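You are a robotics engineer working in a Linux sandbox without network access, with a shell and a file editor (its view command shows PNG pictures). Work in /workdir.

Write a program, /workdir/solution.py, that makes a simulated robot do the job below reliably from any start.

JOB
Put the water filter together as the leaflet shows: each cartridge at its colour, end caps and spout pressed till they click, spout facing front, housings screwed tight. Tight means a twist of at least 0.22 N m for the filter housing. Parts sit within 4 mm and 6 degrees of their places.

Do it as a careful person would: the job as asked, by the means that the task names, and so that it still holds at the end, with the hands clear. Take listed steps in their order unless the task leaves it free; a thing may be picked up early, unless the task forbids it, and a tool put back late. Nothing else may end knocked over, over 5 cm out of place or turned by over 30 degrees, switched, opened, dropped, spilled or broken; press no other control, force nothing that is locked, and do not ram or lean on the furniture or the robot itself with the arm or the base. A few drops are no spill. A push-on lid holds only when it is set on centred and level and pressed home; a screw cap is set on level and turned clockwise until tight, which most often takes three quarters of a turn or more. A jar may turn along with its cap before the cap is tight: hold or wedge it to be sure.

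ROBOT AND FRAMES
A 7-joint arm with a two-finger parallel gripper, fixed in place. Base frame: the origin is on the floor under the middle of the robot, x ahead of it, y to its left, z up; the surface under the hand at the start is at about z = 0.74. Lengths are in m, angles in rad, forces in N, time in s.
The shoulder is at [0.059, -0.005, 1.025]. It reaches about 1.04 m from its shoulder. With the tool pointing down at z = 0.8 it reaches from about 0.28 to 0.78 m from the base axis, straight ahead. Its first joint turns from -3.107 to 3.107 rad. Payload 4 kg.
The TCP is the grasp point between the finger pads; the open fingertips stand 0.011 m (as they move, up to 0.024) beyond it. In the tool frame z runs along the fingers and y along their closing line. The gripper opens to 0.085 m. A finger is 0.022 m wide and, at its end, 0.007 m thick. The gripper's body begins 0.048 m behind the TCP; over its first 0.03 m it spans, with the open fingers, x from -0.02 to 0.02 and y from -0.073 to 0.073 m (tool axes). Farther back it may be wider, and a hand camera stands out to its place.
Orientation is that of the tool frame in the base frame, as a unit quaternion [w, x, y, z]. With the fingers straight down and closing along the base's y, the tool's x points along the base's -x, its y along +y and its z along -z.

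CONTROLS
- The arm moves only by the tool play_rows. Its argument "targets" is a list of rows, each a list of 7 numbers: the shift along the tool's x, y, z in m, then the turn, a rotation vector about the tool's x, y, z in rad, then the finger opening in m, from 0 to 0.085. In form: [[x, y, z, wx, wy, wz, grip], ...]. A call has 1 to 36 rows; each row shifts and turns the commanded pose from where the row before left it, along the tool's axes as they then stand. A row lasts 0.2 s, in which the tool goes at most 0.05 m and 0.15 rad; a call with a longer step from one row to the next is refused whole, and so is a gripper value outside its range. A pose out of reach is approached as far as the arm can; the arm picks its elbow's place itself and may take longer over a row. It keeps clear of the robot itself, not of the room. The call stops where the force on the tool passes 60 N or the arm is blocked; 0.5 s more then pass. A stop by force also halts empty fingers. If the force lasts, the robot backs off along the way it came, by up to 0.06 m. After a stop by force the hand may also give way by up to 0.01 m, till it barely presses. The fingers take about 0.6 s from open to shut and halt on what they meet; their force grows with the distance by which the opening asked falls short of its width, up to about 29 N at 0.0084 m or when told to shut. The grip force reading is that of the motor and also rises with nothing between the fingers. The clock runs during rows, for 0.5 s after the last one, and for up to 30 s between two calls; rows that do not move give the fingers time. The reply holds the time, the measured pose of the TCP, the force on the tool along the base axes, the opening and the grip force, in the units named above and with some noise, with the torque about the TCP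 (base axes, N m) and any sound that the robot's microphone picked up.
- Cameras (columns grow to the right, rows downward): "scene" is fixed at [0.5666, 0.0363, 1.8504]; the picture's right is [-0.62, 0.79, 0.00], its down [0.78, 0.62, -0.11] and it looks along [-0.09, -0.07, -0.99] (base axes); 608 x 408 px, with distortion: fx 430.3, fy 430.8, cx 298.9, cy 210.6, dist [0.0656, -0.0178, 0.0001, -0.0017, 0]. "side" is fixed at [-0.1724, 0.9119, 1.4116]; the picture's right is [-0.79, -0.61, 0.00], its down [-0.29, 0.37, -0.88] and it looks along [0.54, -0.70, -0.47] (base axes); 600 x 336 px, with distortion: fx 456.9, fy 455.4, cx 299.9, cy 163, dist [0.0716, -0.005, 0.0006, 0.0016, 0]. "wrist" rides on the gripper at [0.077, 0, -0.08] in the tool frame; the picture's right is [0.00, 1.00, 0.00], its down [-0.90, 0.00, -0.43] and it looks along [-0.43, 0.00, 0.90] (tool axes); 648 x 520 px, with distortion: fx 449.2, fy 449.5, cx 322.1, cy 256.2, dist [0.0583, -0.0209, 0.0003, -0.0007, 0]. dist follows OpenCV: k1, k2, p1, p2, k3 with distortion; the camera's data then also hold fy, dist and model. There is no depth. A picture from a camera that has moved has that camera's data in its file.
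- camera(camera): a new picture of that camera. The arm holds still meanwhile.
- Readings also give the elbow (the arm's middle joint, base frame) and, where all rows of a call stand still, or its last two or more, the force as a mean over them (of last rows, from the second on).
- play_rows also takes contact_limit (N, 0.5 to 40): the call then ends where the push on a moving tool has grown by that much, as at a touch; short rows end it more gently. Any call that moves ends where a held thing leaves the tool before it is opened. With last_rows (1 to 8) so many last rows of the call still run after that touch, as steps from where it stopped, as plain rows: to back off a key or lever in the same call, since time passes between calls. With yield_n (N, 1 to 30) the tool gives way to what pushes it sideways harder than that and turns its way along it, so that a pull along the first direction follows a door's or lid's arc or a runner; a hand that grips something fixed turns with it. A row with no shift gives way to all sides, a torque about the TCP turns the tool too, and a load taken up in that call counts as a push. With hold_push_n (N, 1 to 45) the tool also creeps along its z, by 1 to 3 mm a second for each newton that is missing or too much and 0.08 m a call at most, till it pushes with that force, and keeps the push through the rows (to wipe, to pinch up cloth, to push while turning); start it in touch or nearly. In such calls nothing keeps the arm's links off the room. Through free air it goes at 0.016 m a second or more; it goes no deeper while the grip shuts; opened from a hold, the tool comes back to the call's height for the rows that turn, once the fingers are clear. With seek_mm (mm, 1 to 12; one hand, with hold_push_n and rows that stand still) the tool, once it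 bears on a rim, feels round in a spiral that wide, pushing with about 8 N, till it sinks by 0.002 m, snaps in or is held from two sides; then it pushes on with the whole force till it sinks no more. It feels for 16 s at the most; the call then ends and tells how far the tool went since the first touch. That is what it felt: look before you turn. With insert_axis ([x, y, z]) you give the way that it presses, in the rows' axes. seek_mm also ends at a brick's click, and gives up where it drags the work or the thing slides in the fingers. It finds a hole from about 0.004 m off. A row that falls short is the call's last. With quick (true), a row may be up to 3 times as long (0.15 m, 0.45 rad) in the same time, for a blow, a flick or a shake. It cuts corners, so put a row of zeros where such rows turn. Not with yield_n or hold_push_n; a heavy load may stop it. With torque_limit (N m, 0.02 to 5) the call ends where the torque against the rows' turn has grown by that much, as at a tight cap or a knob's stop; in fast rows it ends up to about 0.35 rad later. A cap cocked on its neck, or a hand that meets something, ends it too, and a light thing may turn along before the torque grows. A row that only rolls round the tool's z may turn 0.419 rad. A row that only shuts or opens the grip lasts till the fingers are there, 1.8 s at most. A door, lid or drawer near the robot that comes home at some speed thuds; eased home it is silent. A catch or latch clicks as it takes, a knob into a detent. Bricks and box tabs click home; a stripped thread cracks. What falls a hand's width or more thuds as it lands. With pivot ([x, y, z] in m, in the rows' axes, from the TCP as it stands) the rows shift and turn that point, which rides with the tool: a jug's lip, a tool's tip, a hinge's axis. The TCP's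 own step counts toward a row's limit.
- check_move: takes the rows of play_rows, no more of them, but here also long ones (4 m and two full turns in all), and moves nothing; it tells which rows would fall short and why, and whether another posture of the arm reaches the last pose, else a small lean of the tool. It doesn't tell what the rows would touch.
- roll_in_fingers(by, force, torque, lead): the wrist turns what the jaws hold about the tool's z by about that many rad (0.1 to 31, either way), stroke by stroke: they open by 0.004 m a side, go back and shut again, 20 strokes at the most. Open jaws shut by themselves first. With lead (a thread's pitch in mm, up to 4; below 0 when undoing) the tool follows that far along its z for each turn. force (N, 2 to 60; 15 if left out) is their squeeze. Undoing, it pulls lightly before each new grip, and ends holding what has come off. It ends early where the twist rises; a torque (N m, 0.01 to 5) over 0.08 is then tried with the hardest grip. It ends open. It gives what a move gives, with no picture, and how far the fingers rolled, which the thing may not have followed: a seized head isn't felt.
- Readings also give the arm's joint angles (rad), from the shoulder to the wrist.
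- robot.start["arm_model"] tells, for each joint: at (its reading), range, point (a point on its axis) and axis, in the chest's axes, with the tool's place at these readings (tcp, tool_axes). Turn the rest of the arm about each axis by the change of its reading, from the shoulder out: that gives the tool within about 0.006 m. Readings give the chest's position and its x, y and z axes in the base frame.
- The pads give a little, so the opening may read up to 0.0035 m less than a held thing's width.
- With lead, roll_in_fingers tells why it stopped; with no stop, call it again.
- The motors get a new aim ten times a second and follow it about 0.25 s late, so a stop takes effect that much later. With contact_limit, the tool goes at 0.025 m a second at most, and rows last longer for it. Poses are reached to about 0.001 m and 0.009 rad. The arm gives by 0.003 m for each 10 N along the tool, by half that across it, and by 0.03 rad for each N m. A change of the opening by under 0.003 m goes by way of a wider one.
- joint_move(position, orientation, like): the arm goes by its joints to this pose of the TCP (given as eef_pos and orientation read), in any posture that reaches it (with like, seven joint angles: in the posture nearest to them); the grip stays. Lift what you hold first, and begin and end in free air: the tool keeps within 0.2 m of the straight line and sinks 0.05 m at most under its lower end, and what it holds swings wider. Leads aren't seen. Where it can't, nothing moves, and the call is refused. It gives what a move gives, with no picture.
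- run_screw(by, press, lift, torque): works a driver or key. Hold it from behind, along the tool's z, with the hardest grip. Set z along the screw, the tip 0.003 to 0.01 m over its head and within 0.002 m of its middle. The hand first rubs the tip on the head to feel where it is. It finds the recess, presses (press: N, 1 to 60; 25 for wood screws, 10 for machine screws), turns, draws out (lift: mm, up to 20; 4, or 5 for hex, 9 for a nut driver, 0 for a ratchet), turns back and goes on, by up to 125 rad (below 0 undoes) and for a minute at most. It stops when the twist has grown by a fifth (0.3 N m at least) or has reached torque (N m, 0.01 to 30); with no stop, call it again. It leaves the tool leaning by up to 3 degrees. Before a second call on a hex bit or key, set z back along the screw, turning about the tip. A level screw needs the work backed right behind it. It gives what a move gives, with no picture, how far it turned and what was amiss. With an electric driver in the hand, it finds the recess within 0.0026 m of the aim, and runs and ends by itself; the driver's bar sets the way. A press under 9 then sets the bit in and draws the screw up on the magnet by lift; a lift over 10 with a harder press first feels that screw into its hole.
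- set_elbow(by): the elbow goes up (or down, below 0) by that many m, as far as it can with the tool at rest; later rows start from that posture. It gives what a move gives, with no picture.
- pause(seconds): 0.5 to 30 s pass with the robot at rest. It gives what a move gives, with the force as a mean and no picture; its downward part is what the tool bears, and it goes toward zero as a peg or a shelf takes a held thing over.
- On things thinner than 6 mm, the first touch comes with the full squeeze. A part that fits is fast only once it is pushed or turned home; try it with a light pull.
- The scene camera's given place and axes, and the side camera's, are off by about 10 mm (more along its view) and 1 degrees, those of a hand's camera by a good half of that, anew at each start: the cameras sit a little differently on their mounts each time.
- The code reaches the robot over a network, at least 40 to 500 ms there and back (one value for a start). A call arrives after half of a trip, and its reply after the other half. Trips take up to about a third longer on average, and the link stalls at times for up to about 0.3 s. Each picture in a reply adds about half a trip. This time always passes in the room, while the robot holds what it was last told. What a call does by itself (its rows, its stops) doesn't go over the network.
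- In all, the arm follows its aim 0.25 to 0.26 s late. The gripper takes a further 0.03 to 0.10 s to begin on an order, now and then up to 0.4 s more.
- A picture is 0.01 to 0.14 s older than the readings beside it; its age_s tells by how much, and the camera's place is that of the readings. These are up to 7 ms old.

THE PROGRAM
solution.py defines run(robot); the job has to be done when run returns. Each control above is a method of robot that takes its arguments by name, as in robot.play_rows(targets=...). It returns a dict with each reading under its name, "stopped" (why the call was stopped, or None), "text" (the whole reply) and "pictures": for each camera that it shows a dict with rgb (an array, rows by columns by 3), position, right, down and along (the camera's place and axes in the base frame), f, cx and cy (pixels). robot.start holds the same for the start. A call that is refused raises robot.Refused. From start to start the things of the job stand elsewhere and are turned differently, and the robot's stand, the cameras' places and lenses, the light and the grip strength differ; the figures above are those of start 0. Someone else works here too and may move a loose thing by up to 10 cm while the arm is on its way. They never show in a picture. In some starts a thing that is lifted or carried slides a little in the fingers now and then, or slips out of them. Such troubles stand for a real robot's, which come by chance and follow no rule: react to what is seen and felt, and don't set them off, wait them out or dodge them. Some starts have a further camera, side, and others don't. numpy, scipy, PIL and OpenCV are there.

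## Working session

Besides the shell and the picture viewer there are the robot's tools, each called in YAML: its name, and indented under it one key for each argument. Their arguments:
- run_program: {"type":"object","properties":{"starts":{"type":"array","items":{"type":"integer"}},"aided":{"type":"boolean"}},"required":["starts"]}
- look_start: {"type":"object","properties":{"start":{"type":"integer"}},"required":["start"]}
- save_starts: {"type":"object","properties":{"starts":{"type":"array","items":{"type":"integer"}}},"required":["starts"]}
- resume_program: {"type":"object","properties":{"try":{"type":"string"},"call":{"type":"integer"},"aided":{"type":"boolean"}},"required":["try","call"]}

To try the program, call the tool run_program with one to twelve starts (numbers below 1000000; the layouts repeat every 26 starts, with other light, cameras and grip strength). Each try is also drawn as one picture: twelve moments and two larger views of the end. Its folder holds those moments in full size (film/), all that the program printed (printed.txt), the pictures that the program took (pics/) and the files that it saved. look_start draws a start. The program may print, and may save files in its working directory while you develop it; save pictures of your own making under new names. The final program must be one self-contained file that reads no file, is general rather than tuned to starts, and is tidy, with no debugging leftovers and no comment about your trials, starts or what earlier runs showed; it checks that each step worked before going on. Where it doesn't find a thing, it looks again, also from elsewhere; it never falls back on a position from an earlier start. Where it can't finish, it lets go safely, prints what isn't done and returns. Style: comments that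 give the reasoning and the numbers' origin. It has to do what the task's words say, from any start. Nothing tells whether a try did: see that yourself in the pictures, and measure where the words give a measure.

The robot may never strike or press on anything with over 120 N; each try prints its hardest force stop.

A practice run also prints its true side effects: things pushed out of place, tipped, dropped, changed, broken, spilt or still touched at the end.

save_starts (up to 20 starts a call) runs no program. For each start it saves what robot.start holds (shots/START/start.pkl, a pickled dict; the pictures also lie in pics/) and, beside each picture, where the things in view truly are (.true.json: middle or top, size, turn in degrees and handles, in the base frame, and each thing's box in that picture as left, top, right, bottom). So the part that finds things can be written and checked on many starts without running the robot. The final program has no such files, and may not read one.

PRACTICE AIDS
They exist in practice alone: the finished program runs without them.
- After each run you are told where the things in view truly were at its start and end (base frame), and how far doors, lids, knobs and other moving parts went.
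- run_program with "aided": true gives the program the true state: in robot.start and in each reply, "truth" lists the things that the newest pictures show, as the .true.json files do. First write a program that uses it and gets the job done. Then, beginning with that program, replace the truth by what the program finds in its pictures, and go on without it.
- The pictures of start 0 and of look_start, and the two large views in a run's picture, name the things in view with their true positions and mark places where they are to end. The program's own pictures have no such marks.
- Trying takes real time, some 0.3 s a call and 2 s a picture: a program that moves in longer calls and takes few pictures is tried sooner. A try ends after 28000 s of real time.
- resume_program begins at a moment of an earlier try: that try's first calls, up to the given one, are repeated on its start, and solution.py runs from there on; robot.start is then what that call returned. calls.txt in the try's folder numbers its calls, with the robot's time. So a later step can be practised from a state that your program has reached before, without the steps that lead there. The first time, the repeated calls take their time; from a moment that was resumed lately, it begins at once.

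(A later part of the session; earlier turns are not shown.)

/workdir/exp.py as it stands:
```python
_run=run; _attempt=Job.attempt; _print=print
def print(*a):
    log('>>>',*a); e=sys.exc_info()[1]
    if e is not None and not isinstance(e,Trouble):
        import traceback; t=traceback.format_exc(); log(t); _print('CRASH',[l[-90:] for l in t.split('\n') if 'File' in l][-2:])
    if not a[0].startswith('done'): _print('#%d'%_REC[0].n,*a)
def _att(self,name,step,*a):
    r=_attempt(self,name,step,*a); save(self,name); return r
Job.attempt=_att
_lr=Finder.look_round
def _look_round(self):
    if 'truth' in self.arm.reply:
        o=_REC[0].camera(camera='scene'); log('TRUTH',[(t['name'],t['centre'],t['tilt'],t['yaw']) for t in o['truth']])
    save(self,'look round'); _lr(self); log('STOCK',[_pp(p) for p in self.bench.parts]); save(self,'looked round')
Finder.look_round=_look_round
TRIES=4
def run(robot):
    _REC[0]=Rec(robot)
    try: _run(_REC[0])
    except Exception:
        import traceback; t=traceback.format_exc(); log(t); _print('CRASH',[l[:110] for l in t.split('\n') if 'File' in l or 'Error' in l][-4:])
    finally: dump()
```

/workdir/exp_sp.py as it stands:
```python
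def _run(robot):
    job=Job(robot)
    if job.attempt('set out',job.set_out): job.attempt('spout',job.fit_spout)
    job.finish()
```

```bash
cd /workdir && cat src/h_handle.py
```

```text
# ---------------------------------------------------------------- picking up and setting down

ALL_ROUND = np.arange(0, 360, 15) * DEG
SPOUT_GRIPS = [(yaw, tilt * DEG) for yaw in (0, np.pi) for tilt in range(-40, 56, 5)]
SPOUT_LIFT = PEG_LENGTH + 0.01
OVER_CATCH = 0.006              # this far from home the peg is well in the port, and 4.5 mm short of its catch
GENTLE = 2.5, 0.0012            # limit and step of a 5 N touch: at 10 N the spout swings in the fingers


def any_way_round(seat, extra=0):
    """The poses that a round part may take in its seat, as (extra cost, pose)."""
    return [(extra, seat @ pose(axes=rot_z(yaw))) for yaw in ALL_ROUND]


def table_seats(kind, down, spots, extra=0):
    """The poses at these spots in which a part rests on the table, with this direction of its own frame downwards."""
    axes = turn_onto(down, -UP)
    # The fingertips may reach under a gasket, and then touch down first.
    resting = pose(UP * (lowest(kind, down) + 0.008 * (kind is GASKET)) - axes @ middle(kind) * [1, 1, 0], axes)
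    seats = [frame @ resting for spot in spots for _, frame in any_way_round(pose(spot))]
    # A part that lies across the line to the shoulder is the easiest to stand up.
    return [(extra + 2 * abs(frame[:3, 2] @ unit((frame[:3, 3] - SHOULDER) * [1, 1, 0])), frame) for frame in seats]


def lying_side(kind, tool_axes):
    """The side of a part that comes to lie on the table, if the hand is to stay above it."""
    return unit(tool_axes[:, 2] * ([0, 1, 0] if kind is SPOUT else [1, 1, 0]))


class Handler(Finder):
    """Chooses grips, takes parts up, brings them to their seats and lets them go."""

    def __init__(self, robot):
        super().__init__(robot)
        self.failed = []                # tool poses at which a grip came to nothing

    # Choosing a grip. Options are (extra cost, [(extra cost, grip)], the seats for a given grip).

    def obstacles(self, part, frame):
        """All but the part itself and those that it is stacked on at this frame."""
        return self.bench.solids([part] + [p for p in self.bench.parts if p.state == "fitted" and apart(p.pose, frame) < 0.02])

    def best_release(self, part, seats, grip, lift, slack=1.0):
        """The one of a part's possible poses in its seat that suits the arm best, as (cost, pose)."""
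        solids, grip = self.obstacles(part, seats[0][1]), grip._replace(opening=grip.width + 0.01)
        return min(((extra + awkwardness(part.kind, frame, grip, lift, solids, slack), frame) for extra, frame in seats),
                   key=lambda option: option[0])

    def choose_grip(self, part, options, lift):
        """The grip that suits both ends of the way best, and its seats. Of each option only the easiest grip is followed up."""
        solids = self.obstacles(part, part.pose)

        def effort(extra, grip):
            repeats = sum(np.dot(separation(part.pose @ grip.tool, tool), [1, 0.03]) < 0.015 for tool in self.failed)
            return extra + 3 * repeats + awkwardness(part.kind, part.pose, grip, 0.02, solids)

        best, best_cost = None, np.inf
        for extra, grips, seats in sorted(options, key=lambda option: option[0]):
            if extra < best_cost and grips:
                cost, grip = min(((extra + effort(*entry), entry[1]) for entry in grips), key=lambda entry: entry[0])
                if cost < best_cost and seats(grip):
                    cost += self.best_release(part, seats(grip), grip, lift, 0.0)[0]
                    if cost < best_cost:
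                        best, best_cost = (grip, seats(grip)), cost
        if best is None:
            raise Trouble(f"the hand can't get at the {part.kind.name}")
        return best

    def upright_options(self, part, seats):
        """The part stays upright, so one tilt of the hand serves both ends."""
        kind = part.kind
        if kind is SPOUT:
            # Only a camera that is behind the stem sees the collar past the bow.
            return [(2 * tilt ** 2 + 10 * (yaw == 0 or tilt > 32 * DEG), [(0, top_grip(kind, yaw, tilt, 0))], lambda _: seats)
                    for yaw, tilt in SPOUT_GRIPS]
        # Only on its rest can the fingertips reach under a gasket.
        return [(2 * tilt ** 2 + (floor > kind.tip_floor), [(0, top_grip(kind, yaw, tilt, floor)) for yaw in ALL_ROUND], lambda _: seats)
                for tilt in np.arange(0, 56, 5) * DEG for floor in {kind.tip_floor, max(kind.tip_floor, 0.0012)}]

    def righting_options(self, part):
        """A fallen part is gripped across its axis, and the hand leans one way to take it and the other way to stand it up.

        If that can't be done where it lies, or it is upside down, it is first laid at a better spot.
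        """
        kind, down = part.kind, -part.pose[2, :3]
        spots, solids, body = self.bench.free_spots(part, 3), self.bench.solids([part]), part_solids(kind, np.eye(4))
        standing = self.spout_rests(part, True) if kind is SPOUT else table_seats(kind, -UP, spots)

        def lying(grip):
            return table_seats(kind, lying_side(kind, grip.tool[:3, :3]), spots)

        def grips(all_axes, holds, to_stand):
            found = []
            for axes in all_axes:
                if abs(axes[:, 1] @ down) < 0.55 and axes[:, 2] @ down > 0.42:
                    side = lying_side(kind, axes)
                    floor = (-UP, 0.001 - kind.tip_floor) if to_stand else (side, lowest(kind, side) - 0.001)
                    for rank, (level, width) in enumerate(holds):
                        grip, cover = side_grip(part, level, width, axes, floor, solids)
                        if grip and clearances([grip.tool], hand_skin(grip.opening), body)[0] > 0.001:
                            found.append((0.5 * rank + 3 * (1 - cover) + 2 * abs(axes[:, 1] @ down), grip))
            return found

        options = []
        for tilt in np.arange(-175, 180, 10) * DEG:
            across = [hand_axes(heading(down) + yaw, tilt) for yaw in ALL_ROUND]
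            if abs(tilt) < 66 * DEG:
                options.append((0, grips(across, kind.side_holds, True), lambda _: standing))
            if abs(np.sin(tilt)) > 0.4 and kind is not GASKET:
                options.append((12, grips(across, kind.side_holds, False), lying))
            if kind is CAP:
                # A cap is short enough to be taken by its ends as well.
                by_ends = [rot_z(tilt) @ hand_axes(0, np.pi / 2) @ rot_z(roll) for roll in (np.pi / 2, -np.pi / 2)]
                options.append((12, grips(by_ends, [(kind.height / 2, kind.height)], False), lying))
        return options

    def spout_rests(self, spout, anywhere=False):
        """Where the spout can stand unlatched and be taken anew: in the port, unless its bow points at the housings, or in the block."""
        bench = self.bench
        seats = [(4 + abs(yaw), bench.spout_seat(yaw)) for yaw in np.arange(-45, 226, 15) * DEG if yaw or anywhere]
        if anywhere and bench.block is not None:
            seats += any_way_round(raised(bench.block, BLOCK_HEIGHT), 8)
        solids = bench.solids([spout])
        grips = [top_grip(SPOUT, yaw, tilt, 0) for yaw, tilt in SPOUT_GRIPS[::2]]
        return [(extra, frame) for extra, frame in seats if any(awkwardness(SPOUT, frame, grip, SPOUT_LIFT, solids) < np.inf for grip in grips)]

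    def turning_options(self, spout):
        """The seats are the stages of the turn to the front that a grip can follow, with the peg in the port."""
        bench, solids = self.bench, self.bench.solids([spout])
        # The turn doesn't pass the housings, which stand a quarter turn clockwise from the front.
        off = wrap(bench.off_front(spout.pose) - np.pi / 2) + np.pi / 2
        stages = [(5 * bool(yaw) + 5 * abs(yaw), raised(bench.spout_seat(yaw), OVER_CATCH)) for yaw in np.linspace(off, 0, 2 + int(abs(off) / 0.1))]

        def followed(grip):
            return list(takewhile(lambda stage: awkwardness(SPOUT, stage[1], grip, 0, solids) < np.inf, stages))

        return [(2 * tilt ** 2, [(0, top_grip(SPOUT, yaw, tilt, 0))], followed) for yaw, tilt in SPOUT_GRIPS]

    # Picking up

    def pick(self, kind, seats, lift):
        """Take up the nearest part of a kind, with a grip that will also do at its seat. A spout that was stood up in the port stays there."""
        for _ in range(5):
            if not self.bench.loose(kind):
                raise Trouble(f"no {kind.name} was found")
            # Fallen parts come first, before the base fills up round them.
            part = min(self.bench.loose(kind), key=lambda p: (p.upright, np.linalg.norm(p.pose[:3, 3] - SHOULDER)))
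            upright = part.upright
            grip, goals = self.choose_grip(part, self.upright_options(part, seats) if upright else self.righting_options(part), lift)
            self.take(part, grip)
            self.arm.move(raised(self.arm.ordered, 0.02), 0.01)
            if upright:
                return
            if kind is SPOUT and lean(goals[0][1]) < 10 * DEG:
                self.rest_spout(self.line_up(goals, SPOUT_LIFT))
                if self.bench.in_port(part):
                    return
            else:
                self.set_down(goals)
        raise Trouble(f"the {kind.name} could not be stood up")

    def take(self, part, grip):
        arm, kind = self.arm, part.kind

        def before():
            return backed_off(kind, part.pose, part.pose @ grip.tool, grip.width)

        arm.opening = grip.opening
        self.travel(before(), MOVED_BY_OTHERS, descend=False)
        self.look_before_reaching(part)
        for _ in range(3):
            if np.dot(separation(arm.ordered, before()), [1, 0.05]) < 0.003:
                break
            self.travel(before())
            self.look_before_reaching(part)
        self.fresh = False
        try:
            if arm.feel(part.pose @ grip.tool, 4):
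                raise Trouble(f"the fingers met something on the way to the {kind.name}")
            self.grasp(part, grip)
        except Trouble:
            self.failed.append(part.pose @ grip.tool)
            self.bench.forget(part)
            raise

    def grasp(self, part, grip):
        """Close on a part. The finger that touches first may rock a gasket, which is then let down and taken again."""
        arm, kind = self.arm, part.kind
        for _ in range(3):
            arm.set_fingers(grip.width + 0.005)
            arm.set_fingers(0)
            width = arm.width
            if abs(width - grip.width) > 0.004:
                arm.set_fingers(grip.opening)
                raise Trouble(f"the fingers closed to {width * 1000:.0f} mm on the {kind.name}")
            view = self.look()
            frame = standing = view.tool @ between_pads(kind, inverse(view.tool) @ part.pose)
            if kind is GASKET and part.upright:
                fit = self.fit_held(view, kind, standing)
                frame = fit.pose if fit.quality > GOOD_FIT else standing
            if lean(inverse(standing) @ frame) < 2.5 * DEG:
                break
        self.part, self.grip, part.state = part, grip._replace(tool=inverse(frame) @ view.tool), "held"

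    # Watching the hold

    def gripping(self):
        """Empty fingers shut to nothing."""
        return self.part is not None and self.arm.width > 0.004

    def check_width(self):
        if abs(self.arm.width - self.grip.width) > 0.005:
            raise Trouble(f"the {self.part.kind.name} has slipped from its hold")

    def seen_at(self, tool, frame):
        """Take note that the held part is at this frame while the tool is at that one."""
        self.grip = self.grip._replace(tool=inverse(frame) @ tool)
        self.part.pose = frame

    def fit_held(self, view, kind, start):
        """Flat pads keep a cylinder's attitude, and its weight only slides it down. A thin ring is free in every way."""
        closing = view.tool[:3, 1]
        axes = np.c_[unit(np.cross(closing, UP)), unit(closing * [1, 1, 0]), UP]
        spread = [0.002, 0.0005, 0.003, 0.1, 0.05, 0] if kind is GASKET else [0.0001, 0.0004, 0.003, 0, 0, 0]
        fit = fit_outlines([view], part_pieces(kind), start, spread, 0.003, axes, pivot=middle(kind))
        # Farther than this it has caught some other outline.
        shift, turn = separation(start, fit.pose)
        return fit if shift < 0.012 and turn < 20 * DEG else Fit(start, 0.0, fit.seen)

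    def check_hold(self, view):
        """Follow a round part that has slid in the fingers; tells whether it has."""
        self.check_width()
        kind, start = self.part.kind, view.tool @ self.held
        if kind is SPOUT:
            return False
        others = [raised(start, -drop) for drop in np.arange(-0.005, min(kind.height + 0.005, 0.04), 0.004)]
        if kind is GASKET:
            others += [turned(start, middle(kind), self.grip.tool[:3, 1] * angle * DEG) for angle in (-36, -24, -12, 12, 24, 36)]
        fit = self.fit_held(view, kind, start)
        other = max((self.fit_held(view, kind, frame) for frame in others), key=lambda fit: fit.quality)
        fit = other if other.quality > fit.quality + 0.1 else fit
        slid = fit.quality > GOOD_FIT and np.dot(separation(start, fit.pose), [1, 0.01]) > 0.0012
        if slid:
            self.seen_at(view.tool, fit.pose)
        return slid

    def sound_spout(self, frame):
        """The spout can swing in the fingers, and its peg hangs 0.16 m under them.

        Seen edge on, only the grey top of its collar tells of that, and only before the plain table. The peg is
        first touched down there: that gives the depth, which the picture can't.
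        """
        arm, bench = self.arm, self.bench
        solids, stands = bench.solids()[1:], []
        for shift in rings([(0.07, 0), (0.1, 0), (0.14, 0)], 12):
            stand = raised(pose(shift) @ frame, bench.table + PEG_LENGTH - frame[2, 3])
            collar = carry(stand, UP * COLLAR_HEIGHT) + UP * SLIDE
            sight = unit(collar - (stand @ self.grip.tool @ CAMERA)[:3, 3])
            if min(s.distance(np.array([stand[:3, 3], collar + 0.04 * sight, collar + 0.08 * sight])).min() for s in solids) > 0.025:
                stands.append((10 * np.linalg.norm(shift), stand))
        cost, stand = self.best_release(self.part, stands, self.grip, SLIDE) if stands else (np.inf, None)
        if cost == np.inf:
            return
        self.travel(raised(stand, SLIDE) @ self.grip.tool, MOVED_BY_OTHERS)
        self.check_width()
        if arm.feel(raised(stand, -0.015) @ self.grip.tool, *GENTLE):
            self.check_width()
            hanging = arm.tool @ self.held
            self.seen_at(arm.tool, raised(hanging, bench.table + PEG_LENGTH - hanging[2, 3]))
        arm.move(raised(arm.ordered, 0.01), 0.01)
        view = self.look()
        seen = self.swung_spout(view)
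        self.seen_at(view.tool, raised(seen, self.part.pose[2, 3] - seen[2, 3]))

    def swung_spout(self, view):
        """The spout's pose, swung about its grip on the bow to where its collar shows, if that does."""
        start, spot = self.part.pose, grip_spot(SPOUT)
        fits = [fit_outlines([view], [COLLAR_TOP], turned(start, spot, [0, angle * DEG, 0]), [0, 0, 0, 0.015, 0.03, 0], 0.003,
                             start[:3, :3], pivot=spot) for angle in np.r_[0, -12:12.1:1.5]]
        # Its far half is all that shows, so a true fit scores about 0.5, and others up to 0.3.
        fit = max(fits, key=lambda fit: fit.quality + 0.1 * (fit is fits[0]))
        return fit.pose if fit.quality > 0.33 and self.grip.tool[2, 3] > BOW_LEVEL else start

    # Setting down

    def line_up(self, seats, lift):
        """Hold the part this high over its seat, check both, and give the pose that it is to take there."""
        bench, first = self.bench, self.bench.base
        for turn in range(4):
            held, base = self.held, bench.base
            cost, frame = self.best_release(self.part, [(extra, base @ inverse(first) @ seat) for extra, seat in seats], self.grip, lift)
            if cost == np.inf:
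                break
            if self.part.kind is SPOUT and turn == 0:
                self.sound_spout(frame)
                continue
            self.travel(within_reach(raised(frame, lift + SLIDE) @ self.grip.tool), MOVED_BY_OTHERS)
            view = self.look()
            self.check_hold(view)
            if not bench.check_base([view]):
                raise Trouble("the base is not where it was")
            if np.dot(separation(held, self.held), [1, 0.05]) < 0.005:
                return bench.base @ inverse(base) @ frame
        raise Trouble(f"the hand can't set the {self.part.kind.name} down as it holds it")

    def lower(self, frame, entry, done):
        """Lower the part to this pose, into an opening that begins entry above it.

        done tells from the part's height over that pose whether it went in. A part that has landed on the
        rim is lifted and tried where the opening is now likeliest: the play is about 1 mm, so each miss rules
        out a disc of that radius. Errors are largest along the pads, and now and then several times the usual.
        """
        arm, kind, held = self.arm, self.part.kind, self.held
        along = unit(np.cross(UP, (frame @ self.grip.tool)[:3, 1]))
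        steps = lattice(np.arange(-55, 56) * 0.0003, np.arange(-12, 13) * 0.0003, [0])
        offsets = steps @ np.array([along, np.cross(UP, along), UP])
        chance = prior = (1 + (steps[:, 0] / 0.002) ** 2) ** -1.2 * np.exp(-0.5 * (steps[:, 1] / 0.0012) ** 2)
        touch, drift = {SPOUT: GENTLE, GASKET: (3,)}.get(kind, (4,)), np.zeros(3)
        for _ in range(25 if kind is SPOUT else 12):
            offset = offsets[ndimage.gaussian_filter(chance.reshape(-1, 25), 2).argmax()] - drift
            for height in (entry + 0.004, -0.004, -0.004, -0.004):
                touched = arm.feel(pose(offset + UP * height) @ frame @ self.grip.tool, *touch)
                landed = (arm.tool @ self.held - frame)[:3, 3]
                # Between the rim and the floor, a touch is only the wall brushing by.
                if (touched or height < 0) and not 0.002 < landed[2] < entry - 0.0025:
                    break
            self.check_width()
            if done(landed[2]):
                return
            # The joints' friction leaves the tool off its aim in much the same way each time.
            drift = (drift + (landed - offset) * [1, 1, 0]) / 2
            chance = chance * (0.1 + 0.9 * ramp(np.linalg.norm((offsets - landed)[:, :2], axis=1), 0.0005, 0.0013))
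            if kind is SPOUT and landed[2] < entry - 0.005:
                break           # it has gone down beside its hole, and needs a new sounding
            if kind is SPOUT and landed[2] > entry + 0.002:
                self.seen_at(arm.tool, raised(arm.tool @ self.held, entry - landed[2]))
            arm.move(raised(arm.ordered, 0.008 + max(0, entry - landed[2])), 0.01)
            if kind is not SPOUT and self.check_hold(self.look()):
                chance = prior
            if separation(held, self.held)[1] > 8 * DEG:
                break           # it has tipped, and needs a new grip
        raise Trouble(f"the {kind.name} did not go in")

    def let_go(self, frame, state):
        arm, part, width = self.arm, self.part, self.grip.width
        part.pose, part.state, self.part = frame, state, None
        arm.set_fingers(max(width, arm.width) + 0.01)
        arm.move(backed_off(part.kind, frame, arm.ordered, width), 0.015)
        return part

    def set_down(self, seats):
        """Set the part on the table by feel, and see how it has settled."""
        cost, frame = self.best_release(self.part, seats, self.grip, 0.03) if seats else (np.inf, None)
        if cost == np.inf:
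            raise Trouble(f"there is no room to set the {self.part.kind.name} down")
        self.travel(within_reach(raised(frame, 2 * SLIDE) @ self.grip.tool), MOVED_BY_OTHERS)
        for height in (SLIDE, -0.015):
            if self.arm.feel(raised(frame, height) @ self.grip.tool, 3):
                break
        part = self.let_go(frame, "loose")
        try:
            views = self.close_views(part.centre)
        finally:
            self.bench.forget(part)
        if not self.bench.identify(views, part.kind, part.centre):
            raise Trouble(f"the {part.kind.name} has not stayed where it was set down")

    def peg_is_in(self):
        """In a bore, a step to either side puts a moment on the fingers."""
        arm, start, moments = self.arm, self.arm.ordered, []
        for side in (1, -1, 0):
            arm.follow([start @ pose([0, 0.003 * side, 0])] * 2)
            moments.append(np.cross(UP, start[:3, 1]) @ arm.reply["moment"])
        return abs(moments[0] - moments[1]) > 0.1

    def rest_spout(self, frame):
        """Stand the spout in a hole; lower() goes 4 mm further than it is told."""
        self.lower(raised(frame, OVER_CATCH + 0.004), PEG_LENGTH - OVER_CATCH - 0.004, lambda height: height < 0.002 and self.peg_is_in())
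        self.let_go(self.bench.resting(frame), "loose")

    def put_down(self):
        """Get rid of the held part, upright if that can be done, else as it hangs."""
        kind, spots = self.part.kind, self.bench.free_spots(self.part, 3)
        if kind is SPOUT:
            self.rest_spout(self.line_up(self.spout_rests(self.part, True), SPOUT_LIFT))
        else:
            hanging = -(self.arm.tool @ self.held)[2, :3]
            self.set_down(table_seats(kind, -UP, spots) + table_seats(kind, hanging, spots, 10))

    def stand_clear(self):
        """Go straight up, which frees open fingers and a held part alike. A part that holds against a light pull is left."""
        arm, part = self.arm, self.part
        arm.aim = arm.reading
        if part:
            part.pose = arm.tool @ self.held
            fast = self.gripping() and arm.feel(raised(arm.ordered, 0.02), 5) and self.gripping()
            if fast and self.bench.in_port(part):
                self.let_go(part.pose, "fitted")
            elif fast or not self.gripping():
                self.bench.forget(part)
                self.part = None
        if self.part is None:
            arm.set_fingers(arm.width + 0.005)
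        low = tip_level(arm.tool, arm.width) if self.part is None else carry(arm.tool @ self.held, skin(self.part.kind))[:, 2].min()
        with suppress(Trouble):
            arm.move(raised(arm.ordered, max(0.01, self.bench.table + 0.16 - low)), 0.02)
        arm.raise_elbow()
        if arm.twisted or abs(arm.joints[6]) > 2.7:
            arm.untwist()
```

```bash
cd /workdir && ./build.sh dev.py exp.py exp_drop.py exp_sp.py && cat dev.py && cat st.py lg.sh && ls runs | tail -12
```

```text
# ======== dev
import pickle, re, time, sys, os
_LOG=open('log.txt','w'); _FITS=[]; _VIEWS=[]
def log(*a): _LOG.write(' '.join(map(str,a))+'\n'); _LOG.flush()
def mm(v): return np.round(np.asarray(v)*1000,1).tolist()
class Rec:
    def __init__(s,r,n0=0): s.r=r; s.start=r.start; s.Refused=r.Refused; s.n=n0; s.t=r.start.get('time_s',0)
    def __getattr__(s,name):
        def f(**k):
            o=getattr(s.r,name)(**k); s.n+=1
            fr=sys._getframe(1); ch=[]
            while fr and len(ch)<7:
                if fr.f_code.co_name not in('call','follow','_f','_l','run','f','<module>','<listcomp>'): ch.append(fr.f_code.co_name)
                if fr.f_code.co_name=='run': break
                fr=fr.f_back
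            ch='<'.join(ch[:3])
            if name=='camera': log('#%d camera %s'%(s.n,ch)); return o
            s.t=o['time_s']
            ex=[l for l in o['text'].split('\n') if not l.startswith(('chest','elbow','joints allow','time_s','eef_pos','orientation','force:','moment:','width','gripper_force','joint angles'))]
            kk={a:(len(b) if a=='targets' else b) for a,b in k.items() if a not in('like','orientation','position')}
            log('#%d %.1f %s %s %s p=%s F=%s M=%s w=%.1f/%.0f j=%s %s'%(s.n,s.t,name if name!='play_rows' else '',ch,list(kk.items()) if len(kk)>1 or name!='play_rows' else kk['targets'],mm(o['eef_pos']),o['force'],o['moment'],o['width']*1000,o['gripper_force'],np.round(o['joint angles'],1).tolist(),' | '.join(ex)))
            return o
        return f
_REC=[None]; _QUIET=[0]
_follow=Arm.follow
def _f(self,poses,**o):
    r=_follow(self,poses,**o); d=inverse(self.aim)@self.reading
    log('   off',mm((self.reading-self.aim)[:3,3]),mm(rotvec(d[:3,:3]))); return r
Arm.follow=_f
_look=Arm.look
def _l(self):
    v=_look(self); v.n=_REC[0].n; _VIEWS.append((v.n,v.opening,v.wood,self.mount)); log('   bias',mm(self.bias[:3,3]),mm(rotvec(self.bias[:3,:3]))); return v
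Arm.look=_l
_fit=fit_outlines
def fit_outlines(views,pieces,start,spread,reach=0.005,axes=np.eye(3),blockers=(),mount=None,pivot=(0,0,0)):
    f=_fit(views,pieces,start,spread,reach,axes,blockers,mount,pivot)
    fr=sys._getframe(1); who=[]
    while fr and len(who)<2:
        if not fr.f_code.co_name.startswith('<'): who.append(fr.f_code.co_name)
        fr=fr.f_back
    if 'find_standing' not in who and not (_QUIET[0]):
        log('   fit %d %s %s q=%.2f seen=%.2f at=%s d=%s r=%s'%(len(_FITS),'<'.join(who),pieces[0][0],f.quality,f.seen,mm(f.pose[:3,3]),mm(axes.T@(f.pose-start)[:3,3]),np.round(axes.T@rotvec(f.pose[:3,:3]@start[:3,:3].T)/DEG,2).tolist()), mm(f.mount) if mount is not None else '')
        _FITS.append(dict(views=[v.n for v in views],pieces=[tuple(p) for p in pieces],start=start,spread=spread,reach=reach,axes=axes,blockers=blockers,pivot=pivot,fit=f.pose))
    return f
def _quiet(cls,name,show):
    f=getattr(cls,name)
    def _q(s,*a):
        _QUIET[0]+=1; t0=time.process_time()
        try: r=f(s,*a)
        finally: _QUIET[0]-=1
        log('   %s'%name,show(s,a,r),'(%.1fs)'%(time.process_time()-t0)); return r
    setattr(cls,name,_q)
def _pp(p): return '%s %s %s L%.0f'%(p.kind.name,p.state,mm(p.centre),lean(p.pose)/DEG)
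_quiet(Handler,'check_hold',lambda s,a,r:'%s %s held=%s L%.1f'%(s.part.kind.name,r,mm(s.held[:3,3]),lean(s.part.pose)/DEG))
_quiet(Handler,'swung_spout',lambda s,a,r:np.round(rotvec((inverse(s.part.pose)@r)[:3,:3])/DEG,1))
_quiet(Bench,'identify',lambda s,a,r:'%s near %s: %s'%(a[1].name,mm(a[2]),r and _pp(s.parts[-1])))
_quiet(Bench,'sightings',lambda s,a,r:'%s %s'%(a[1].name,[mm(p) for p in r]))
_quiet(Handler,'choose_grip',lambda s,a,r:'%s grip=%s tilt=%.0f w=%.0f'%(_pp(a[0]),mm(r[0].tool[:3,3]),np.arccos(-r[0].tool[2,2])/DEG,r[0].width*1000))
_KINDS={k.name:k for k in (GASKET,CAP,HOUSING,SPOUT,*CARTRIDGES.values())}
class _P(pickle.Pickler):
    def persistent_id(s,o):
        if isinstance(o,Kind): return o.name
        if isinstance(o,Rec): return 'robot'
        if isinstance(o,type) and o.__name__ in('Job','Handler','Finder','Arm','Bench','Part','Solid','View','Fit','Grip','Piece'): return 'cls:'+o.__name__
class _U(pickle.Unpickler):
    def persistent_load(s,i): return _REC[0] if i=='robot' else globals()[i[4:]] if i.startswith('cls:') else _KINDS[i]
def save(job,tag):
    r=job.arm.reply; job.arm.reply=None
    with open('ck_%d.pkl'%_REC[0].n,'wb') as f: _P(f).dump(job)
    job.arm.reply=r; log('=== checkpoint',tag,'call',_REC[0].n); dump()
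def dump(): pickle.dump((_VIEWS,_FITS),open('fits.pkl','wb'))
def restore(robot,path):
    rec=_REC[0]=Rec(robot,int(re.search(r'ck_(\d+)',path).group(1)))
    job=_U(open(path,'rb')).load(); job.arm.reply=robot.start
    for k,v in dict(failed=[],grip=None,surveyed=True).items(): job.__dict__.setdefault(k,v)
    job.bench.__dict__.setdefault('bare',[]); job.bench.__dict__.setdefault('lost',{})
    if 'eef_pos' not in robot.start: job.arm.reply=rec.play_rows(targets=[[0,0,0,0,0,0,float(job.arm.opening)]])
    return job
"""st.py run: one-line summaries per start"""
import sys,glob,re
for d in sorted(glob.glob('runs/%s_*'%sys.argv[1]),key=lambda d:int(d.split('start')[1])):
    L=open(d+'/log.txt').read().split('\n'); n=0; out=[]
    for l in L:
        if l.startswith('#'): n=int(l.split()[0][1:])
        if re.search(sys.argv[2],l): out.append('%d:%s'%(n,re.sub(r' at=\[[^]]*\]|fit_|seen=|, ',lambda m:',' if m.group(0)==', ' else '',l.strip())[:int(sys.argv[3]) if len(sys.argv)>3 else 200]))
    print(d[5:],*out,sep='\n  ')
#!/bin/bash
# lg.sh run from to [width]
awk -v a=$2 -v b=$3 '/^#/{n=substr($1,2)+0} n>=a&&n<=b' runs/$1*/log.txt | grep -v "^   bias\| camera " | sed "s/ j=\[[^]]*\]//; s/ mean force:/ mF/; s/('targets', //; s/, /,/g; s/the force on the tool changed by.*as the tool got/TOUCH/" | cut -c1-${4:-700} | awk '/^   off/{printf " OFF %s",$2;next}{printf "\n%s",$0}'; echo
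021_start23
021_start25
022_start1
022_start11
022_start15
022_start19
022_start5
023_start15
023_start18
023_start3
023_start5
023_start9
```

run_program:
  starts: [9,5,15,3,12]
  aided: true

```text
start 9: the program ran to its end; ended at 223 s after 109 calls; force stops 0; side effects: none; picture: runs/024_start9/film.png
truly, at the start (base frame, m): water filter base middle [0.594, -0.052, 0.763], turned -3.0 degrees; housing gasket middle [0.486, 0.353, 0.758], turned -57.0 degrees; sediment cartridge middle [0.781, 0.254, 0.786], turned -95.0 degrees; housing gasket middle [0.533, 0.282, 0.758], turned -57.0 degrees; carbon cartridge middle [0.765, 0.357, 0.786], turned -93.0 degrees; housing gasket middle [0.579, 0.211, 0.758], turned -57.0 degrees; mineral cartridge middle [0.763, 0.064, 0.786], turned 155.0 degrees; cartridge end cap middle [0.709, 0.319, 0.747], turned -99.0 degrees; filter housing middle [0.519, -0.332, 0.795], turned -99.0 degrees; cartridge end cap middle [0.696, 0.264, 0.747], turned -106.0 degrees; filter housing middle [0.64, -0.459, 0.795], turned -102.0 degrees; cartridge end cap middle [0.6, 0.115, 0.747], turned -112.0 degrees; filter housing middle [0.63, -0.336, 0.795], turned -69.0 degrees; filter spout middle [0.744, -0.468, 0.831], turned -128.0 degrees
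truly, at the end (base frame, m): water filter base middle [0.594, -0.052, 0.763], turned -3.0 degrees; housing gasket middle [0.486, 0.353, 0.758], turned -57.0 degrees; sediment cartridge middle [0.781, 0.254, 0.786], turned -95.0 degrees; housing gasket middle [0.533, 0.282, 0.758], turned -57.0 degrees; carbon cartridge middle [0.765, 0.357, 0.786], turned -93.0 degrees; housing gasket middle [0.579, 0.211, 0.758], turned -57.0 degrees; mineral cartridge middle [0.763, 0.064, 0.786], turned 155.0 degrees; cartridge end cap middle [0.709, 0.319, 0.747], turned -99.0 degrees; filter housing middle [0.519, -0.332, 0.795], turned -99.0 degrees; cartridge end cap middle [0.696, 0.264, 0.747], turned -106.0 degrees; filter housing middle [0.64, -0.459, 0.795], turned -102.0 degrees; cartridge end cap middle [0.6, 0.115, 0.747], turned -112.0 degrees; filter housing middle [0.631, -0.329, 0.795], turned -72.0 degrees; filter spout middle [0.614, -0.397, 0.748], turned 162.0 degrees
#81 spout: the hand can't get at the spout
#93 spout: the hand can't get at the spout
#105 spout: the hand can't get at the spout

start 5: the program ran to its end; ended at 383 s after 187 calls; force stops 0; side effects: none; picture: runs/024_start5/film.png
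truly, at the start (base frame, m): water filter base middle [0.479, -0.006, 0.763], turned 150.0 degrees; housing gasket middle [0.451, 0.404, 0.758], turned -102.0 degrees; sediment cartridge middle [0.711, 0.24, 0.786], turned -102.0 degrees; housing gasket middle [0.434, 0.321, 0.758], turned -102.0 degrees; carbon cartridge middle [0.789, 0.421, 0.786], turned -91.0 degrees; housing gasket middle [0.417, 0.238, 0.758], turned -102.0 degrees; mineral cartridge middle [0.551, 0.169, 0.786], turned -71.0 degrees; cartridge end cap middle [0.649, 0.411, 0.747], turned -53.0 degrees; filter housing middle [0.426, -0.199, 0.795], turned -60.0 degrees; cartridge end cap middle [0.653, 0.329, 0.747], turned -29.0 degrees; filter housing middle [0.419, -0.312, 0.795], turned 32.0 degrees; cartridge end cap middle [0.542, 0.266, 0.747], turned -66.0 degrees; filter housing middle [0.698, -0.234, 0.795], turned -83.0 degrees; filter spout middle [0.608, -0.42, 0.831], turned -91.0 degrees; gasket rest middle [0.434, 0.321, 0.748], turned -102.0 degrees
truly, at the end (base frame, m): water filter base middle [0.479, -0.006, 0.763], turned 150.0 degrees; housing gasket middle [0.451, 0.404, 0.758], turned -102.0 degrees; sediment cartridge middle [0.711, 0.24, 0.786], turned -102.0 degrees; housing gasket middle [0.434, 0.321, 0.758], turned -102.0 degrees; carbon cartridge middle [0.789, 0.421, 0.786], turned -91.0 degrees; housing gasket middle [0.417, 0.238, 0.758], turned -102.0 degrees; mineral cartridge middle [0.551, 0.169, 0.786], turned -71.0 degrees; cartridge end cap middle [0.649, 0.411, 0.747], turned -53.0 degrees; filter housing middle [0.426, -0.199, 0.795], turned -60.0 degrees; cartridge end cap middle [0.653, 0.329, 0.747], turned -29.0 degrees; filter housing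 middle [0.419, -0.312, 0.795], turned 32.0 degrees; cartridge end cap middle [0.542, 0.266, 0.747], turned -66.0 degrees; filter housing middle [0.698, -0.234, 0.795], turned -83.0 degrees; filter spout middle [0.559, -0.303, 0.748], turned -23.0 degrees; spout block middle [0.623, -0.421, 0.752], turned -91.0 degrees; water filter leaflet middle [0.866, -0.054, 0.873], turned -92.0 degrees
#86 spout: the spout is not where it was
#136 spout: the spout is not where it was
#183 spout: the spout is not where it was

start 15: the program ran to its end; ended at 341 s after 186 calls; force stops 0; side effects: none; picture: runs/024_start15/film.png
truly, at the start (base frame, m): water filter base middle [0.549, 0.136, 0.763], turned 87.0 degrees; housing gasket middle [0.409, 0.553, 0.758], turned -63.0 degrees; sediment cartridge middle [0.796, 0.393, 0.786], turned 162.0 degrees; housing gasket middle [0.447, 0.477, 0.758], turned -63.0 degrees; carbon cartridge middle [0.717, 0.513, 0.786], turned -72.0 degrees; housing gasket middle [0.486, 0.402, 0.758], turned -63.0 degrees; mineral cartridge middle [0.679, 0.322, 0.786], turned -60.0 degrees; cartridge end cap middle [0.581, 0.531, 0.747], turned -94.0 degrees; filter housing middle [0.439, -0.116, 0.795], turned -64.0 degrees; cartridge end cap middle [0.603, 0.445, 0.747], turned -60.0 degrees; filter housing middle [0.516, -0.23, 0.795], turned -87.0 degrees; cartridge end cap middle [0.574, 0.387, 0.747], turned -57.0 degrees; filter housing middle [0.619, -0.146, 0.795], turned -83.0 degrees; filter spout middle [0.608, -0.282, 0.831], turned -93.0 degrees; gasket rest middle [0.447, 0.477, 0.748], turned -63.0 degrees
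truly, at the end (base frame, m): water filter base middle [0.549, 0.136, 0.763], turned 87.0 degrees; housing gasket middle [0.409, 0.553, 0.758], turned -63.0 degrees; sediment cartridge middle [0.796, 0.393, 0.786], turned 162.0 degrees; housing gasket middle [0.447, 0.477, 0.758], turned -63.0 degrees; carbon cartridge middle [0.717, 0.513, 0.786], turned -72.0 degrees; housing gasket middle [0.486, 0.402, 0.758], turned -63.0 degrees; mineral cartridge middle [0.679, 0.322, 0.786], turned -60.0 degrees; cartridge end cap middle [0.581, 0.531, 0.747], turned -94.0 degrees; filter housing middle [0.439, -0.116, 0.795], turned -64.0 degrees; cartridge end cap middle [0.603, 0.445, 0.747], turned -60.0 degrees; filter housing middle [0.516, -0.23, 0.795], turned -87.0 degrees; cartridge end cap middle [0.574, 0.387, 0.747], turned -57.0 degrees; filter housing middle [0.619, -0.146, 0.795], turned -83.0 degrees; filter spout middle [0.556, -0.385, 0.748], turned -158.0 degrees; spout block middle [0.623, -0.283, 0.752], turned -93.0 degrees
#89 spout: the spout is not where it was
#137 spout: the spout is not where it was
#182 spout: the spout is not where it was

start 3: the program ran to its end; ended at 427 s after 222 calls; force stops 0; side effects: filter spout is still touched; picture: runs/024_start3/film.png
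truly, at the start (base frame, m): water filter base middle [0.482, -0.014, 0.763], turned 43.0 degrees; housing gasket middle [0.472, 0.393, 0.758], turned -77.0 degrees; sediment cartridge middle [0.793, 0.174, 0.786], turned -58.0 degrees; housing gasket middle [0.491, 0.31, 0.758], turned -77.0 degrees; carbon cartridge middle [0.86, 0.304, 0.786], turned -127.0 degrees; housing gasket middle [0.511, 0.227, 0.758], turned -77.0 degrees; mineral cartridge middle [0.709, 0.197, 0.786], turned -23.0 degrees; cartridge end cap middle [0.609, 0.368, 0.747], turned -79.0 degrees; filter housing middle [0.488, -0.242, 0.795], turned -54.0 degrees; cartridge end cap middle [0.608, 0.192, 0.747], turned -85.0 degrees; filter housing middle [0.567, -0.359, 0.795], turned -106.0 degrees; cartridge end cap middle [0.701, 0.134, 0.747], turned -78.0 degrees; filter housing middle [0.6, -0.252, 0.795], turned -103.0 degrees; filter spout middle [0.645, -0.478, 0.831], turned -96.0 degrees; spout block middle [0.659, -0.479, 0.752], turned -96.0 degrees
truly, at the end (base frame, m): water filter base middle [0.482, -0.014, 0.763], turned 43.0 degrees; housing gasket middle [0.472, 0.393, 0.758], turned -77.0 degrees; sediment cartridge middle [0.793, 0.174, 0.786], turned -58.0 degrees; housing gasket middle [0.491, 0.31, 0.758], turned -77.0 degrees; carbon cartridge middle [0.86, 0.304, 0.786], turned -127.0 degrees; housing gasket middle [0.511, 0.227, 0.758], turned -77.0 degrees; mineral cartridge middle [0.709, 0.197, 0.786], turned -23.0 degrees; cartridge end cap middle [0.609, 0.368, 0.747], turned -79.0 degrees; filter housing middle [0.488, -0.242, 0.795], turned -54.0 degrees; cartridge end cap middle [0.608, 0.192, 0.747], turned -85.0 degrees; filter housing middle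 [0.568, -0.356, 0.795], turned -104.0 degrees; cartridge end cap middle [0.701, 0.134, 0.747], turned -78.0 degrees; filter housing middle [0.6, -0.252, 0.795], turned -103.0 degrees; filter spout middle [0.607, 0.073, 0.984], turned 64.0 degrees; gasket rest middle [0.491, 0.31, 0.748], turned -77.0 degrees; water filter leaflet middle [0.893, -0.147, 0.873], turned -109.0 degrees
#115 spout: the spout is not where it was
#158 spout: the spout is not where it was
#212 spout: there is no clear way for the hand
#220 on leaving: the base is not where it was

start 12: the program ran to its end; ended at 343 s after 185 calls; force stops 0; side effects: none; picture: runs/024_start12/film.png
truly, at the start (base frame, m): water filter base middle [0.45, -0.015, 0.763], turned -179.0 degrees; housing gasket middle [0.443, 0.338, 0.758], turned -112.0 degrees; sediment cartridge middle [0.759, 0.269, 0.786], turned -96.0 degrees; housing gasket middle [0.411, 0.259, 0.758], turned -112.0 degrees; carbon cartridge middle [0.757, 0.339, 0.786], turned -102.0 degrees; housing gasket middle [0.379, 0.181, 0.758], turned -112.0 degrees; mineral cartridge middle [0.67, 0.211, 0.786], turned 143.0 degrees; cartridge end cap middle [0.561, 0.356, 0.747], turned -99.0 degrees; filter housing middle [0.497, -0.199, 0.795], turned -92.0 degrees; cartridge end cap middle [0.543, 0.27, 0.747], turned 81.0 degrees; filter housing middle [0.42, -0.349, 0.795], turned -93.0 degrees; cartridge end cap middle [0.591, 0.165, 0.747], turned -66.0 degrees; filter housing middle [0.607, -0.233, 0.795], turned -92.0 degrees; filter spout middle [0.553, -0.457, 0.831], turned -90.0 degrees; gasket rest middle [0.411, 0.259, 0.748], turned -112.0 degrees
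truly, at the end (base frame, m): water filter base middle [0.45, -0.015, 0.763], turned -179.0 degrees; housing gasket middle [0.443, 0.338, 0.758], turned -112.0 degrees; sediment cartridge middle [0.759, 0.269, 0.786], turned -96.0 degrees; housing gasket middle [0.411, 0.259, 0.758], turned -112.0 degrees; carbon cartridge middle [0.757, 0.339, 0.786], turned -102.0 degrees; housing gasket middle [0.379, 0.181, 0.758], turned -112.0 degrees; mineral cartridge middle [0.67, 0.211, 0.786], turned 143.0 degrees; cartridge end cap middle [0.561, 0.356, 0.747], turned -99.0 degrees; filter housing middle [0.497, -0.199, 0.795], turned -92.0 degrees; cartridge end cap middle [0.543, 0.27, 0.747], turned 81.0 degrees; filter housing middle [0.42, -0.349, 0.795], turned -93.0 degrees; cartridge end cap middle [0.591, 0.165, 0.747], turned -66.0 degrees; filter housing middle [0.607, -0.233, 0.795], turned -92.0 degrees; filter spout middle [0.482, -0.298, 0.748], turned 129.0 degrees; spout block middle [0.567, -0.458, 0.752], turned -90.0 degrees; water filter leaflet middle [0.86, -0.148, 0.873], turned -104.0 degrees
#84 spout: the spout is not where it was
#132 spout: the spout is not where it was
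#181 spout: the spout is not where it was
```

```bash
cd /workdir; python3 st.py 024 '>>>|identify|sightings|choose_grip|fit_in_place<refit chrome|TRUTH_' 190 | cut -c1-220 | head -120
```

```text
024_start3
  23:>>> done: set out
  23:choose_grip spout loose [657.0,-480.6,832.5] L2 grip=[19.3,-0.0,147.4] tilt=20 w=9 (0.1s)
  39:>>> spout: a move was stopped: INJECTED drop
  71:sightings spout [[584.4,-375.3,763.4],[440.4,-111.3,777.4],[848.4,-335.3,749.4],[672.4,-371.3,759.4]] (0.3s)
  82:identify spout near [584.4,-375.3,763.4]: False (10.5s)
  91:identify spout near [440.4,-111.3,777.4]: False (9.6s)
  100:identify spout near [848.4,-335.3,749.4]: False (11.0s)
  109:identify spout near [672.4,-371.3,759.4]: spout loose [588.1,-405.9,781.3] L65 (12.5s)
  109:choose_grip spout loose [588.1,-405.9,781.3] L65 grip=[-2.6,13.1,22.2] tilt=65 w=20 (0.3s)
  112:fit 27 in_place<refit chrome q=0.25 0.74 d=[-0.1,1.5,0.0] r=[0.0,0.0,0.0]
  115:fit 28 in_place<refit chrome q=0.24 0.77 d=[-2.4,-1.8,0.0] r=[0.0,0.0,0.0]
  115:>>> spout: the spout is not where it was
  145:sightings spout [[572.1,-405.9,777.4],[824.1,-361.9,763.4],[588.1,-405.9,759.4]] (0.3s)
  154:identify spout near [572.1,-405.9,777.4]: spout loose [599.3,-388.8,795.4] L63 (12.4s)
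  154:choose_grip spout loose [599.3,-388.8,795.4] L63 grip=[13.1,-3.9,25.6] tilt=55 w=20 (0.2s)
  158:fit 45 in_place<refit chrome q=0.24 0.96 d=[-0.4,0.5,0.0] r=[0.0,0.0,0.0]
  158:>>> spout: the spout is not where it was
  188:sightings spout [[579.3,-404.8,777.4],[839.3,-368.8,763.4],[599.3,-388.8,759.4]] (0.4s)
  197:identify spout near [579.3,-404.8,777.4]: spout loose [583.3,-388.4,764.4] L64 (8.9s)
  197:choose_grip spout loose [583.3,-388.4,764.4] L64 grip=[-13.3,0.6,22.2] tilt=65 w=20 (0.2s)
  200:fit 62 in_place<refit chrome q=0.36 0.77 d=[-0.7,-0.3,0.0] r=[0.0,0.0,0.0]
  203:fit 63 in_place<refit chrome q=0.25 0.80 d=[-3.3,-3.2,0.0] r=[0.0,0.0,0.0]
  206:fit 64 in_place<refit chrome q=0.26 0.81 d=[0.3,-0.1,0.0] r=[0.0,0.0,0.0]
  212:>>> spout: there is no clear way for the hand
  220:>>> on leaving: the base is not where it was
024_start5
  23:>>> done: set out
  23:choose_grip spout loose [620.0,-420.1,832.6] L2 grip=[18.2,-0.0,147.7] tilt=10 w=9 (0.1s)
  38:>>> spout: a move was stopped: INJECTED drop
  68:sightings spout [[557.5,-311.2,749.5],[445.5,-687.2,777.5],[581.5,-687.2,777.5],[609.5,-411.2,759.5]] (0.3s)
  80:identify spout near [557.5,-311.2,749.5]: spout loose [555.8,-311.7,746.8] L92 (9.8s)
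  80:choose_grip spout loose [555.8,-311.7,746.8] L92 grip=[1.6,-20.4,21.1] tilt=65 w=20 (0.1s)
  83:fit 27 in_place<refit chrome q=0.30 0.79 d=[-0.4,0.9,0.0] r=[0.0,0.0,0.0]
  86:fit 28 in_place<refit chrome q=0.21 0.67 d=[-0.8,1.3,0.0] r=[0.0,0.0,0.0]
  86:>>> spout: the spout is not where it was
  118:sightings spout [[559.8,-311.7,749.5],[471.8,-51.7,777.5],[779.8,-199.7,763.5],[555.8,-311.7,759.5]] (0.4s)
  129:identify spout near [559.8,-311.7,749.5]: spout loose [555.5,-311.2,748.9] L95 (13.4s)
  129:choose_grip spout loose [555.5,-311.2,748.9] L95 grip=[1.8,-15.9,21.2] tilt=65 w=20 (0.1s)
  133:fit 45 in_place<refit chrome q=0.25 0.78 d=[-1.2,-2.6,0.0] r=[0.0,0.0,0.0]
  136:fit 46 in_place<refit chrome q=0.22 0.68 d=[-0.9,-1.8,0.0] r=[0.0,0.0,0.0]
  136:>>> spout: the spout is not where it was
  166:sightings spout [[558.3,-309.8,749.5],[522.3,-81.8,763.5],[490.3,-337.8,777.5],[554.3,-313.8,759.5]] (0.4s)
  177:identify spout near [558.3,-309.8,749.5]: spout loose [556.0,-311.6,746.6] L92 (10.1s)
  177:choose_grip spout loose [556.0,-311.6,746.6] L92 grip=[1.7,-20.4,21.1] tilt=65 w=20 (0.1s)
  180:fit 63 in_place<refit chrome q=0.31 0.79 d=[-0.6,0.7,0.0] r=[0.0,0.0,0.0]
  183:fit 64 in_place<refit chrome q=0.21 0.67 d=[-0.9,1.3,0.0] r=[0.0,0.0,0.0]
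  183:>>> spout: the spout is not where it was
024_start9
  24:>>> done: set out
  24:choose_grip spout loose [753.8,-474.8,832.8] L2 grip=[19.9,-0.0,147.2] tilt=25 w=9 (0.0s)
  39:>>> spout: a move was stopped: INJECTED drop
  72:sightings spout [[623.5,-391.5,749.7],[935.5,-195.5,777.7],[711.5,-447.5,759.7]] (0.3s)
  81:identify spout near [623.5,-391.5,749.7]: spout loose [617.4,-386.7,746.2] L91 (9.7s)
  81:>>> spout: the hand can't get at the spout
  93:fit 40 in_place<refit chrome q=0.56 0.50 d=[1.9,-0.7,0.0] r=[0.0,0.0,0.0]
  93:>>> spout: the hand can't get at the spout
  105:fit 54 in_place<refit chrome q=0.54 0.48 d=[0.0,0.0,0.0] r=[0.0,0.0,0.0]
  105:>>> spout: the hand can't get at the spout
024_start12
  23:>>> done: set out
  23:choose_grip spout loose [564.0,-459.7,832.1] L2 grip=[17.6,-0.0,147.8] tilt=5 w=9 (0.1s)
  39:>>> spout: a move was stopped: INJECTED drop
  69:sightings spout [[492.6,-296.3,749.1],[524.6,-352.3,759.1]] (0.3s)
  78:identify spout near [492.6,-296.3,749.1]: spout loose [491.1,-291.3,741.0] L93 (10.7s)
  78:choose_grip spout loose [491.1,-291.3,741.0] L93 grip=[-0.9,20.6,14.2] tilt=95 w=20 (0.3s)
  81:fit 27 in_place<refit chrome q=0.34 0.85 d=[0.2,4.3,0.0] r=[0.0,0.0,0.0]
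  84:fit 28 in_place<refit chrome q=0.20 0.81 d=[-1.0,2.8,0.0] r=[0.0,0.0,0.0]
  84:>>> spout: the spout is not where it was
  115:sightings spout [[495.3,-295.0,749.1],[491.3,-287.0,759.1]] (0.3s)
  126:identify spout near [495.3,-295.0,749.1]: spout loose [490.7,-291.2,741.4] L93 (13.1s)
  126:choose_grip spout loose [490.7,-291.2,741.4] L93 grip=[-0.9,20.5,12.6] tilt=105 w=20 (0.2s)
  129:fit 45 in_place<refit chrome q=0.28 0.93 d=[0.4,4.8,0.0] r=[0.0,0.0,0.0]
  132:fit 46 in_place<refit chrome q=0.24 0.85 d=[-3.3,4.1,0.0] r=[0.0,0.0,0.0]
  132:>>> spout: the spout is not where it was
  164:sightings spout [[495.1,-294.4,749.1],[491.1,-286.4,759.1]] (0.4s)
  175:identify spout near [495.1,-294.4,749.1]: spout loose [490.7,-291.1,741.8] L93 (12.6s)
  175:choose_grip spout loose [490.7,-291.1,741.8] L93 grip=[-0.8,20.0,10.6] tilt=105 w=20 (0.3s)
  178:fit 63 in_place<refit chrome q=0.30 0.92 d=[0.5,4.1,0.0] r=[0.0,0.0,0.0]
  181:fit 64 in_place<refit chrome q=0.20 0.85 d=[-3.1,4.2,0.0] r=[0.0,0.0,0.0]
  181:>>> spout: the spout is not where it was
024_start15
  24:>>> done: set out
  24:choose_grip spout loose [619.9,-281.4,832.7] L2 grip=[16.4,0.0,147.8] tilt=5 w=9 (0.2s)
  39:>>> spout: a move was stopped: INJECTED drop
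  69:sightings spout [[558.1,-373.6,749.7],[850.1,-209.6,777.7],[530.1,-557.6,777.7],[610.1,-277.6,759.7]] (0.3s)
  82:identify spout near [558.1,-373.6,749.7]: spout loose [553.2,-375.8,749.0] L93 (11.6s)
  82:choose_grip spout loose [553.2,-375.8,749.0] L93 grip=[-0.3,16.0,21.2] tilt=65 w=20 (0.2s)
  86:fit 27 in_place<refit chrome q=0.31 0.80 d=[-1.1,-0.1,0.0] r=[0.0,0.0,0.0]
  89:fit 28 in_place<refit chrome q=0.25 0.70 d=[-0.9,-0.7,0.0] r=[0.0,0.0,0.0]
  89:>>> spout: the spout is not where it was
  119:sightings spout [[557.2,-371.8,749.7],[417.2,-631.8,777.7],[485.2,-631.8,777.7],[553.2,-375.8,759.7]] (0.3s)
  130:identify spout near [557.2,-371.8,749.7]: spout loose [553.9,-375.7,746.7] L92 (12.6s)
  130:choose_grip spout loose [553.9,-375.7,746.7] L92 grip=[-2.7,16.2,25.1] tilt=55 w=20 (0.3s)
  134:fit 45 in_place<refit chrome q=0.36 0.73 d=[-1.8,0.2,0.0] r=[0.0,0.0,0.0]
  137:fit 46 in_place<refit chrome q=0.23 0.69 d=[-1.3,-1.6,0.0] r=[0.0,0.0,0.0]
  137:>>> spout: the spout is not where it was
  167:sightings spout [[557.9,-371.7,749.7],[409.9,-631.7,777.7],[505.9,-631.7,777.7],[553.9,-375.7,759.7]] (0.3s)
  178:identify spout near [557.9,-371.7,749.7]: spout loose [554.3,-374.8,745.3] L90 (10.1s)
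  178:choose_grip spout loose [554.3,-374.8,745.3] L90 grip=[-3.4,18.4,24.7] tilt=65 w=20 (0.3s)
  182:fit 63 in_place<refit chrome q=0.24 0.82 d=[-1.4,0.1,0.0] r=[0.0,0.0,0.0]
  182:>>> spout: the spout is not where it was
```

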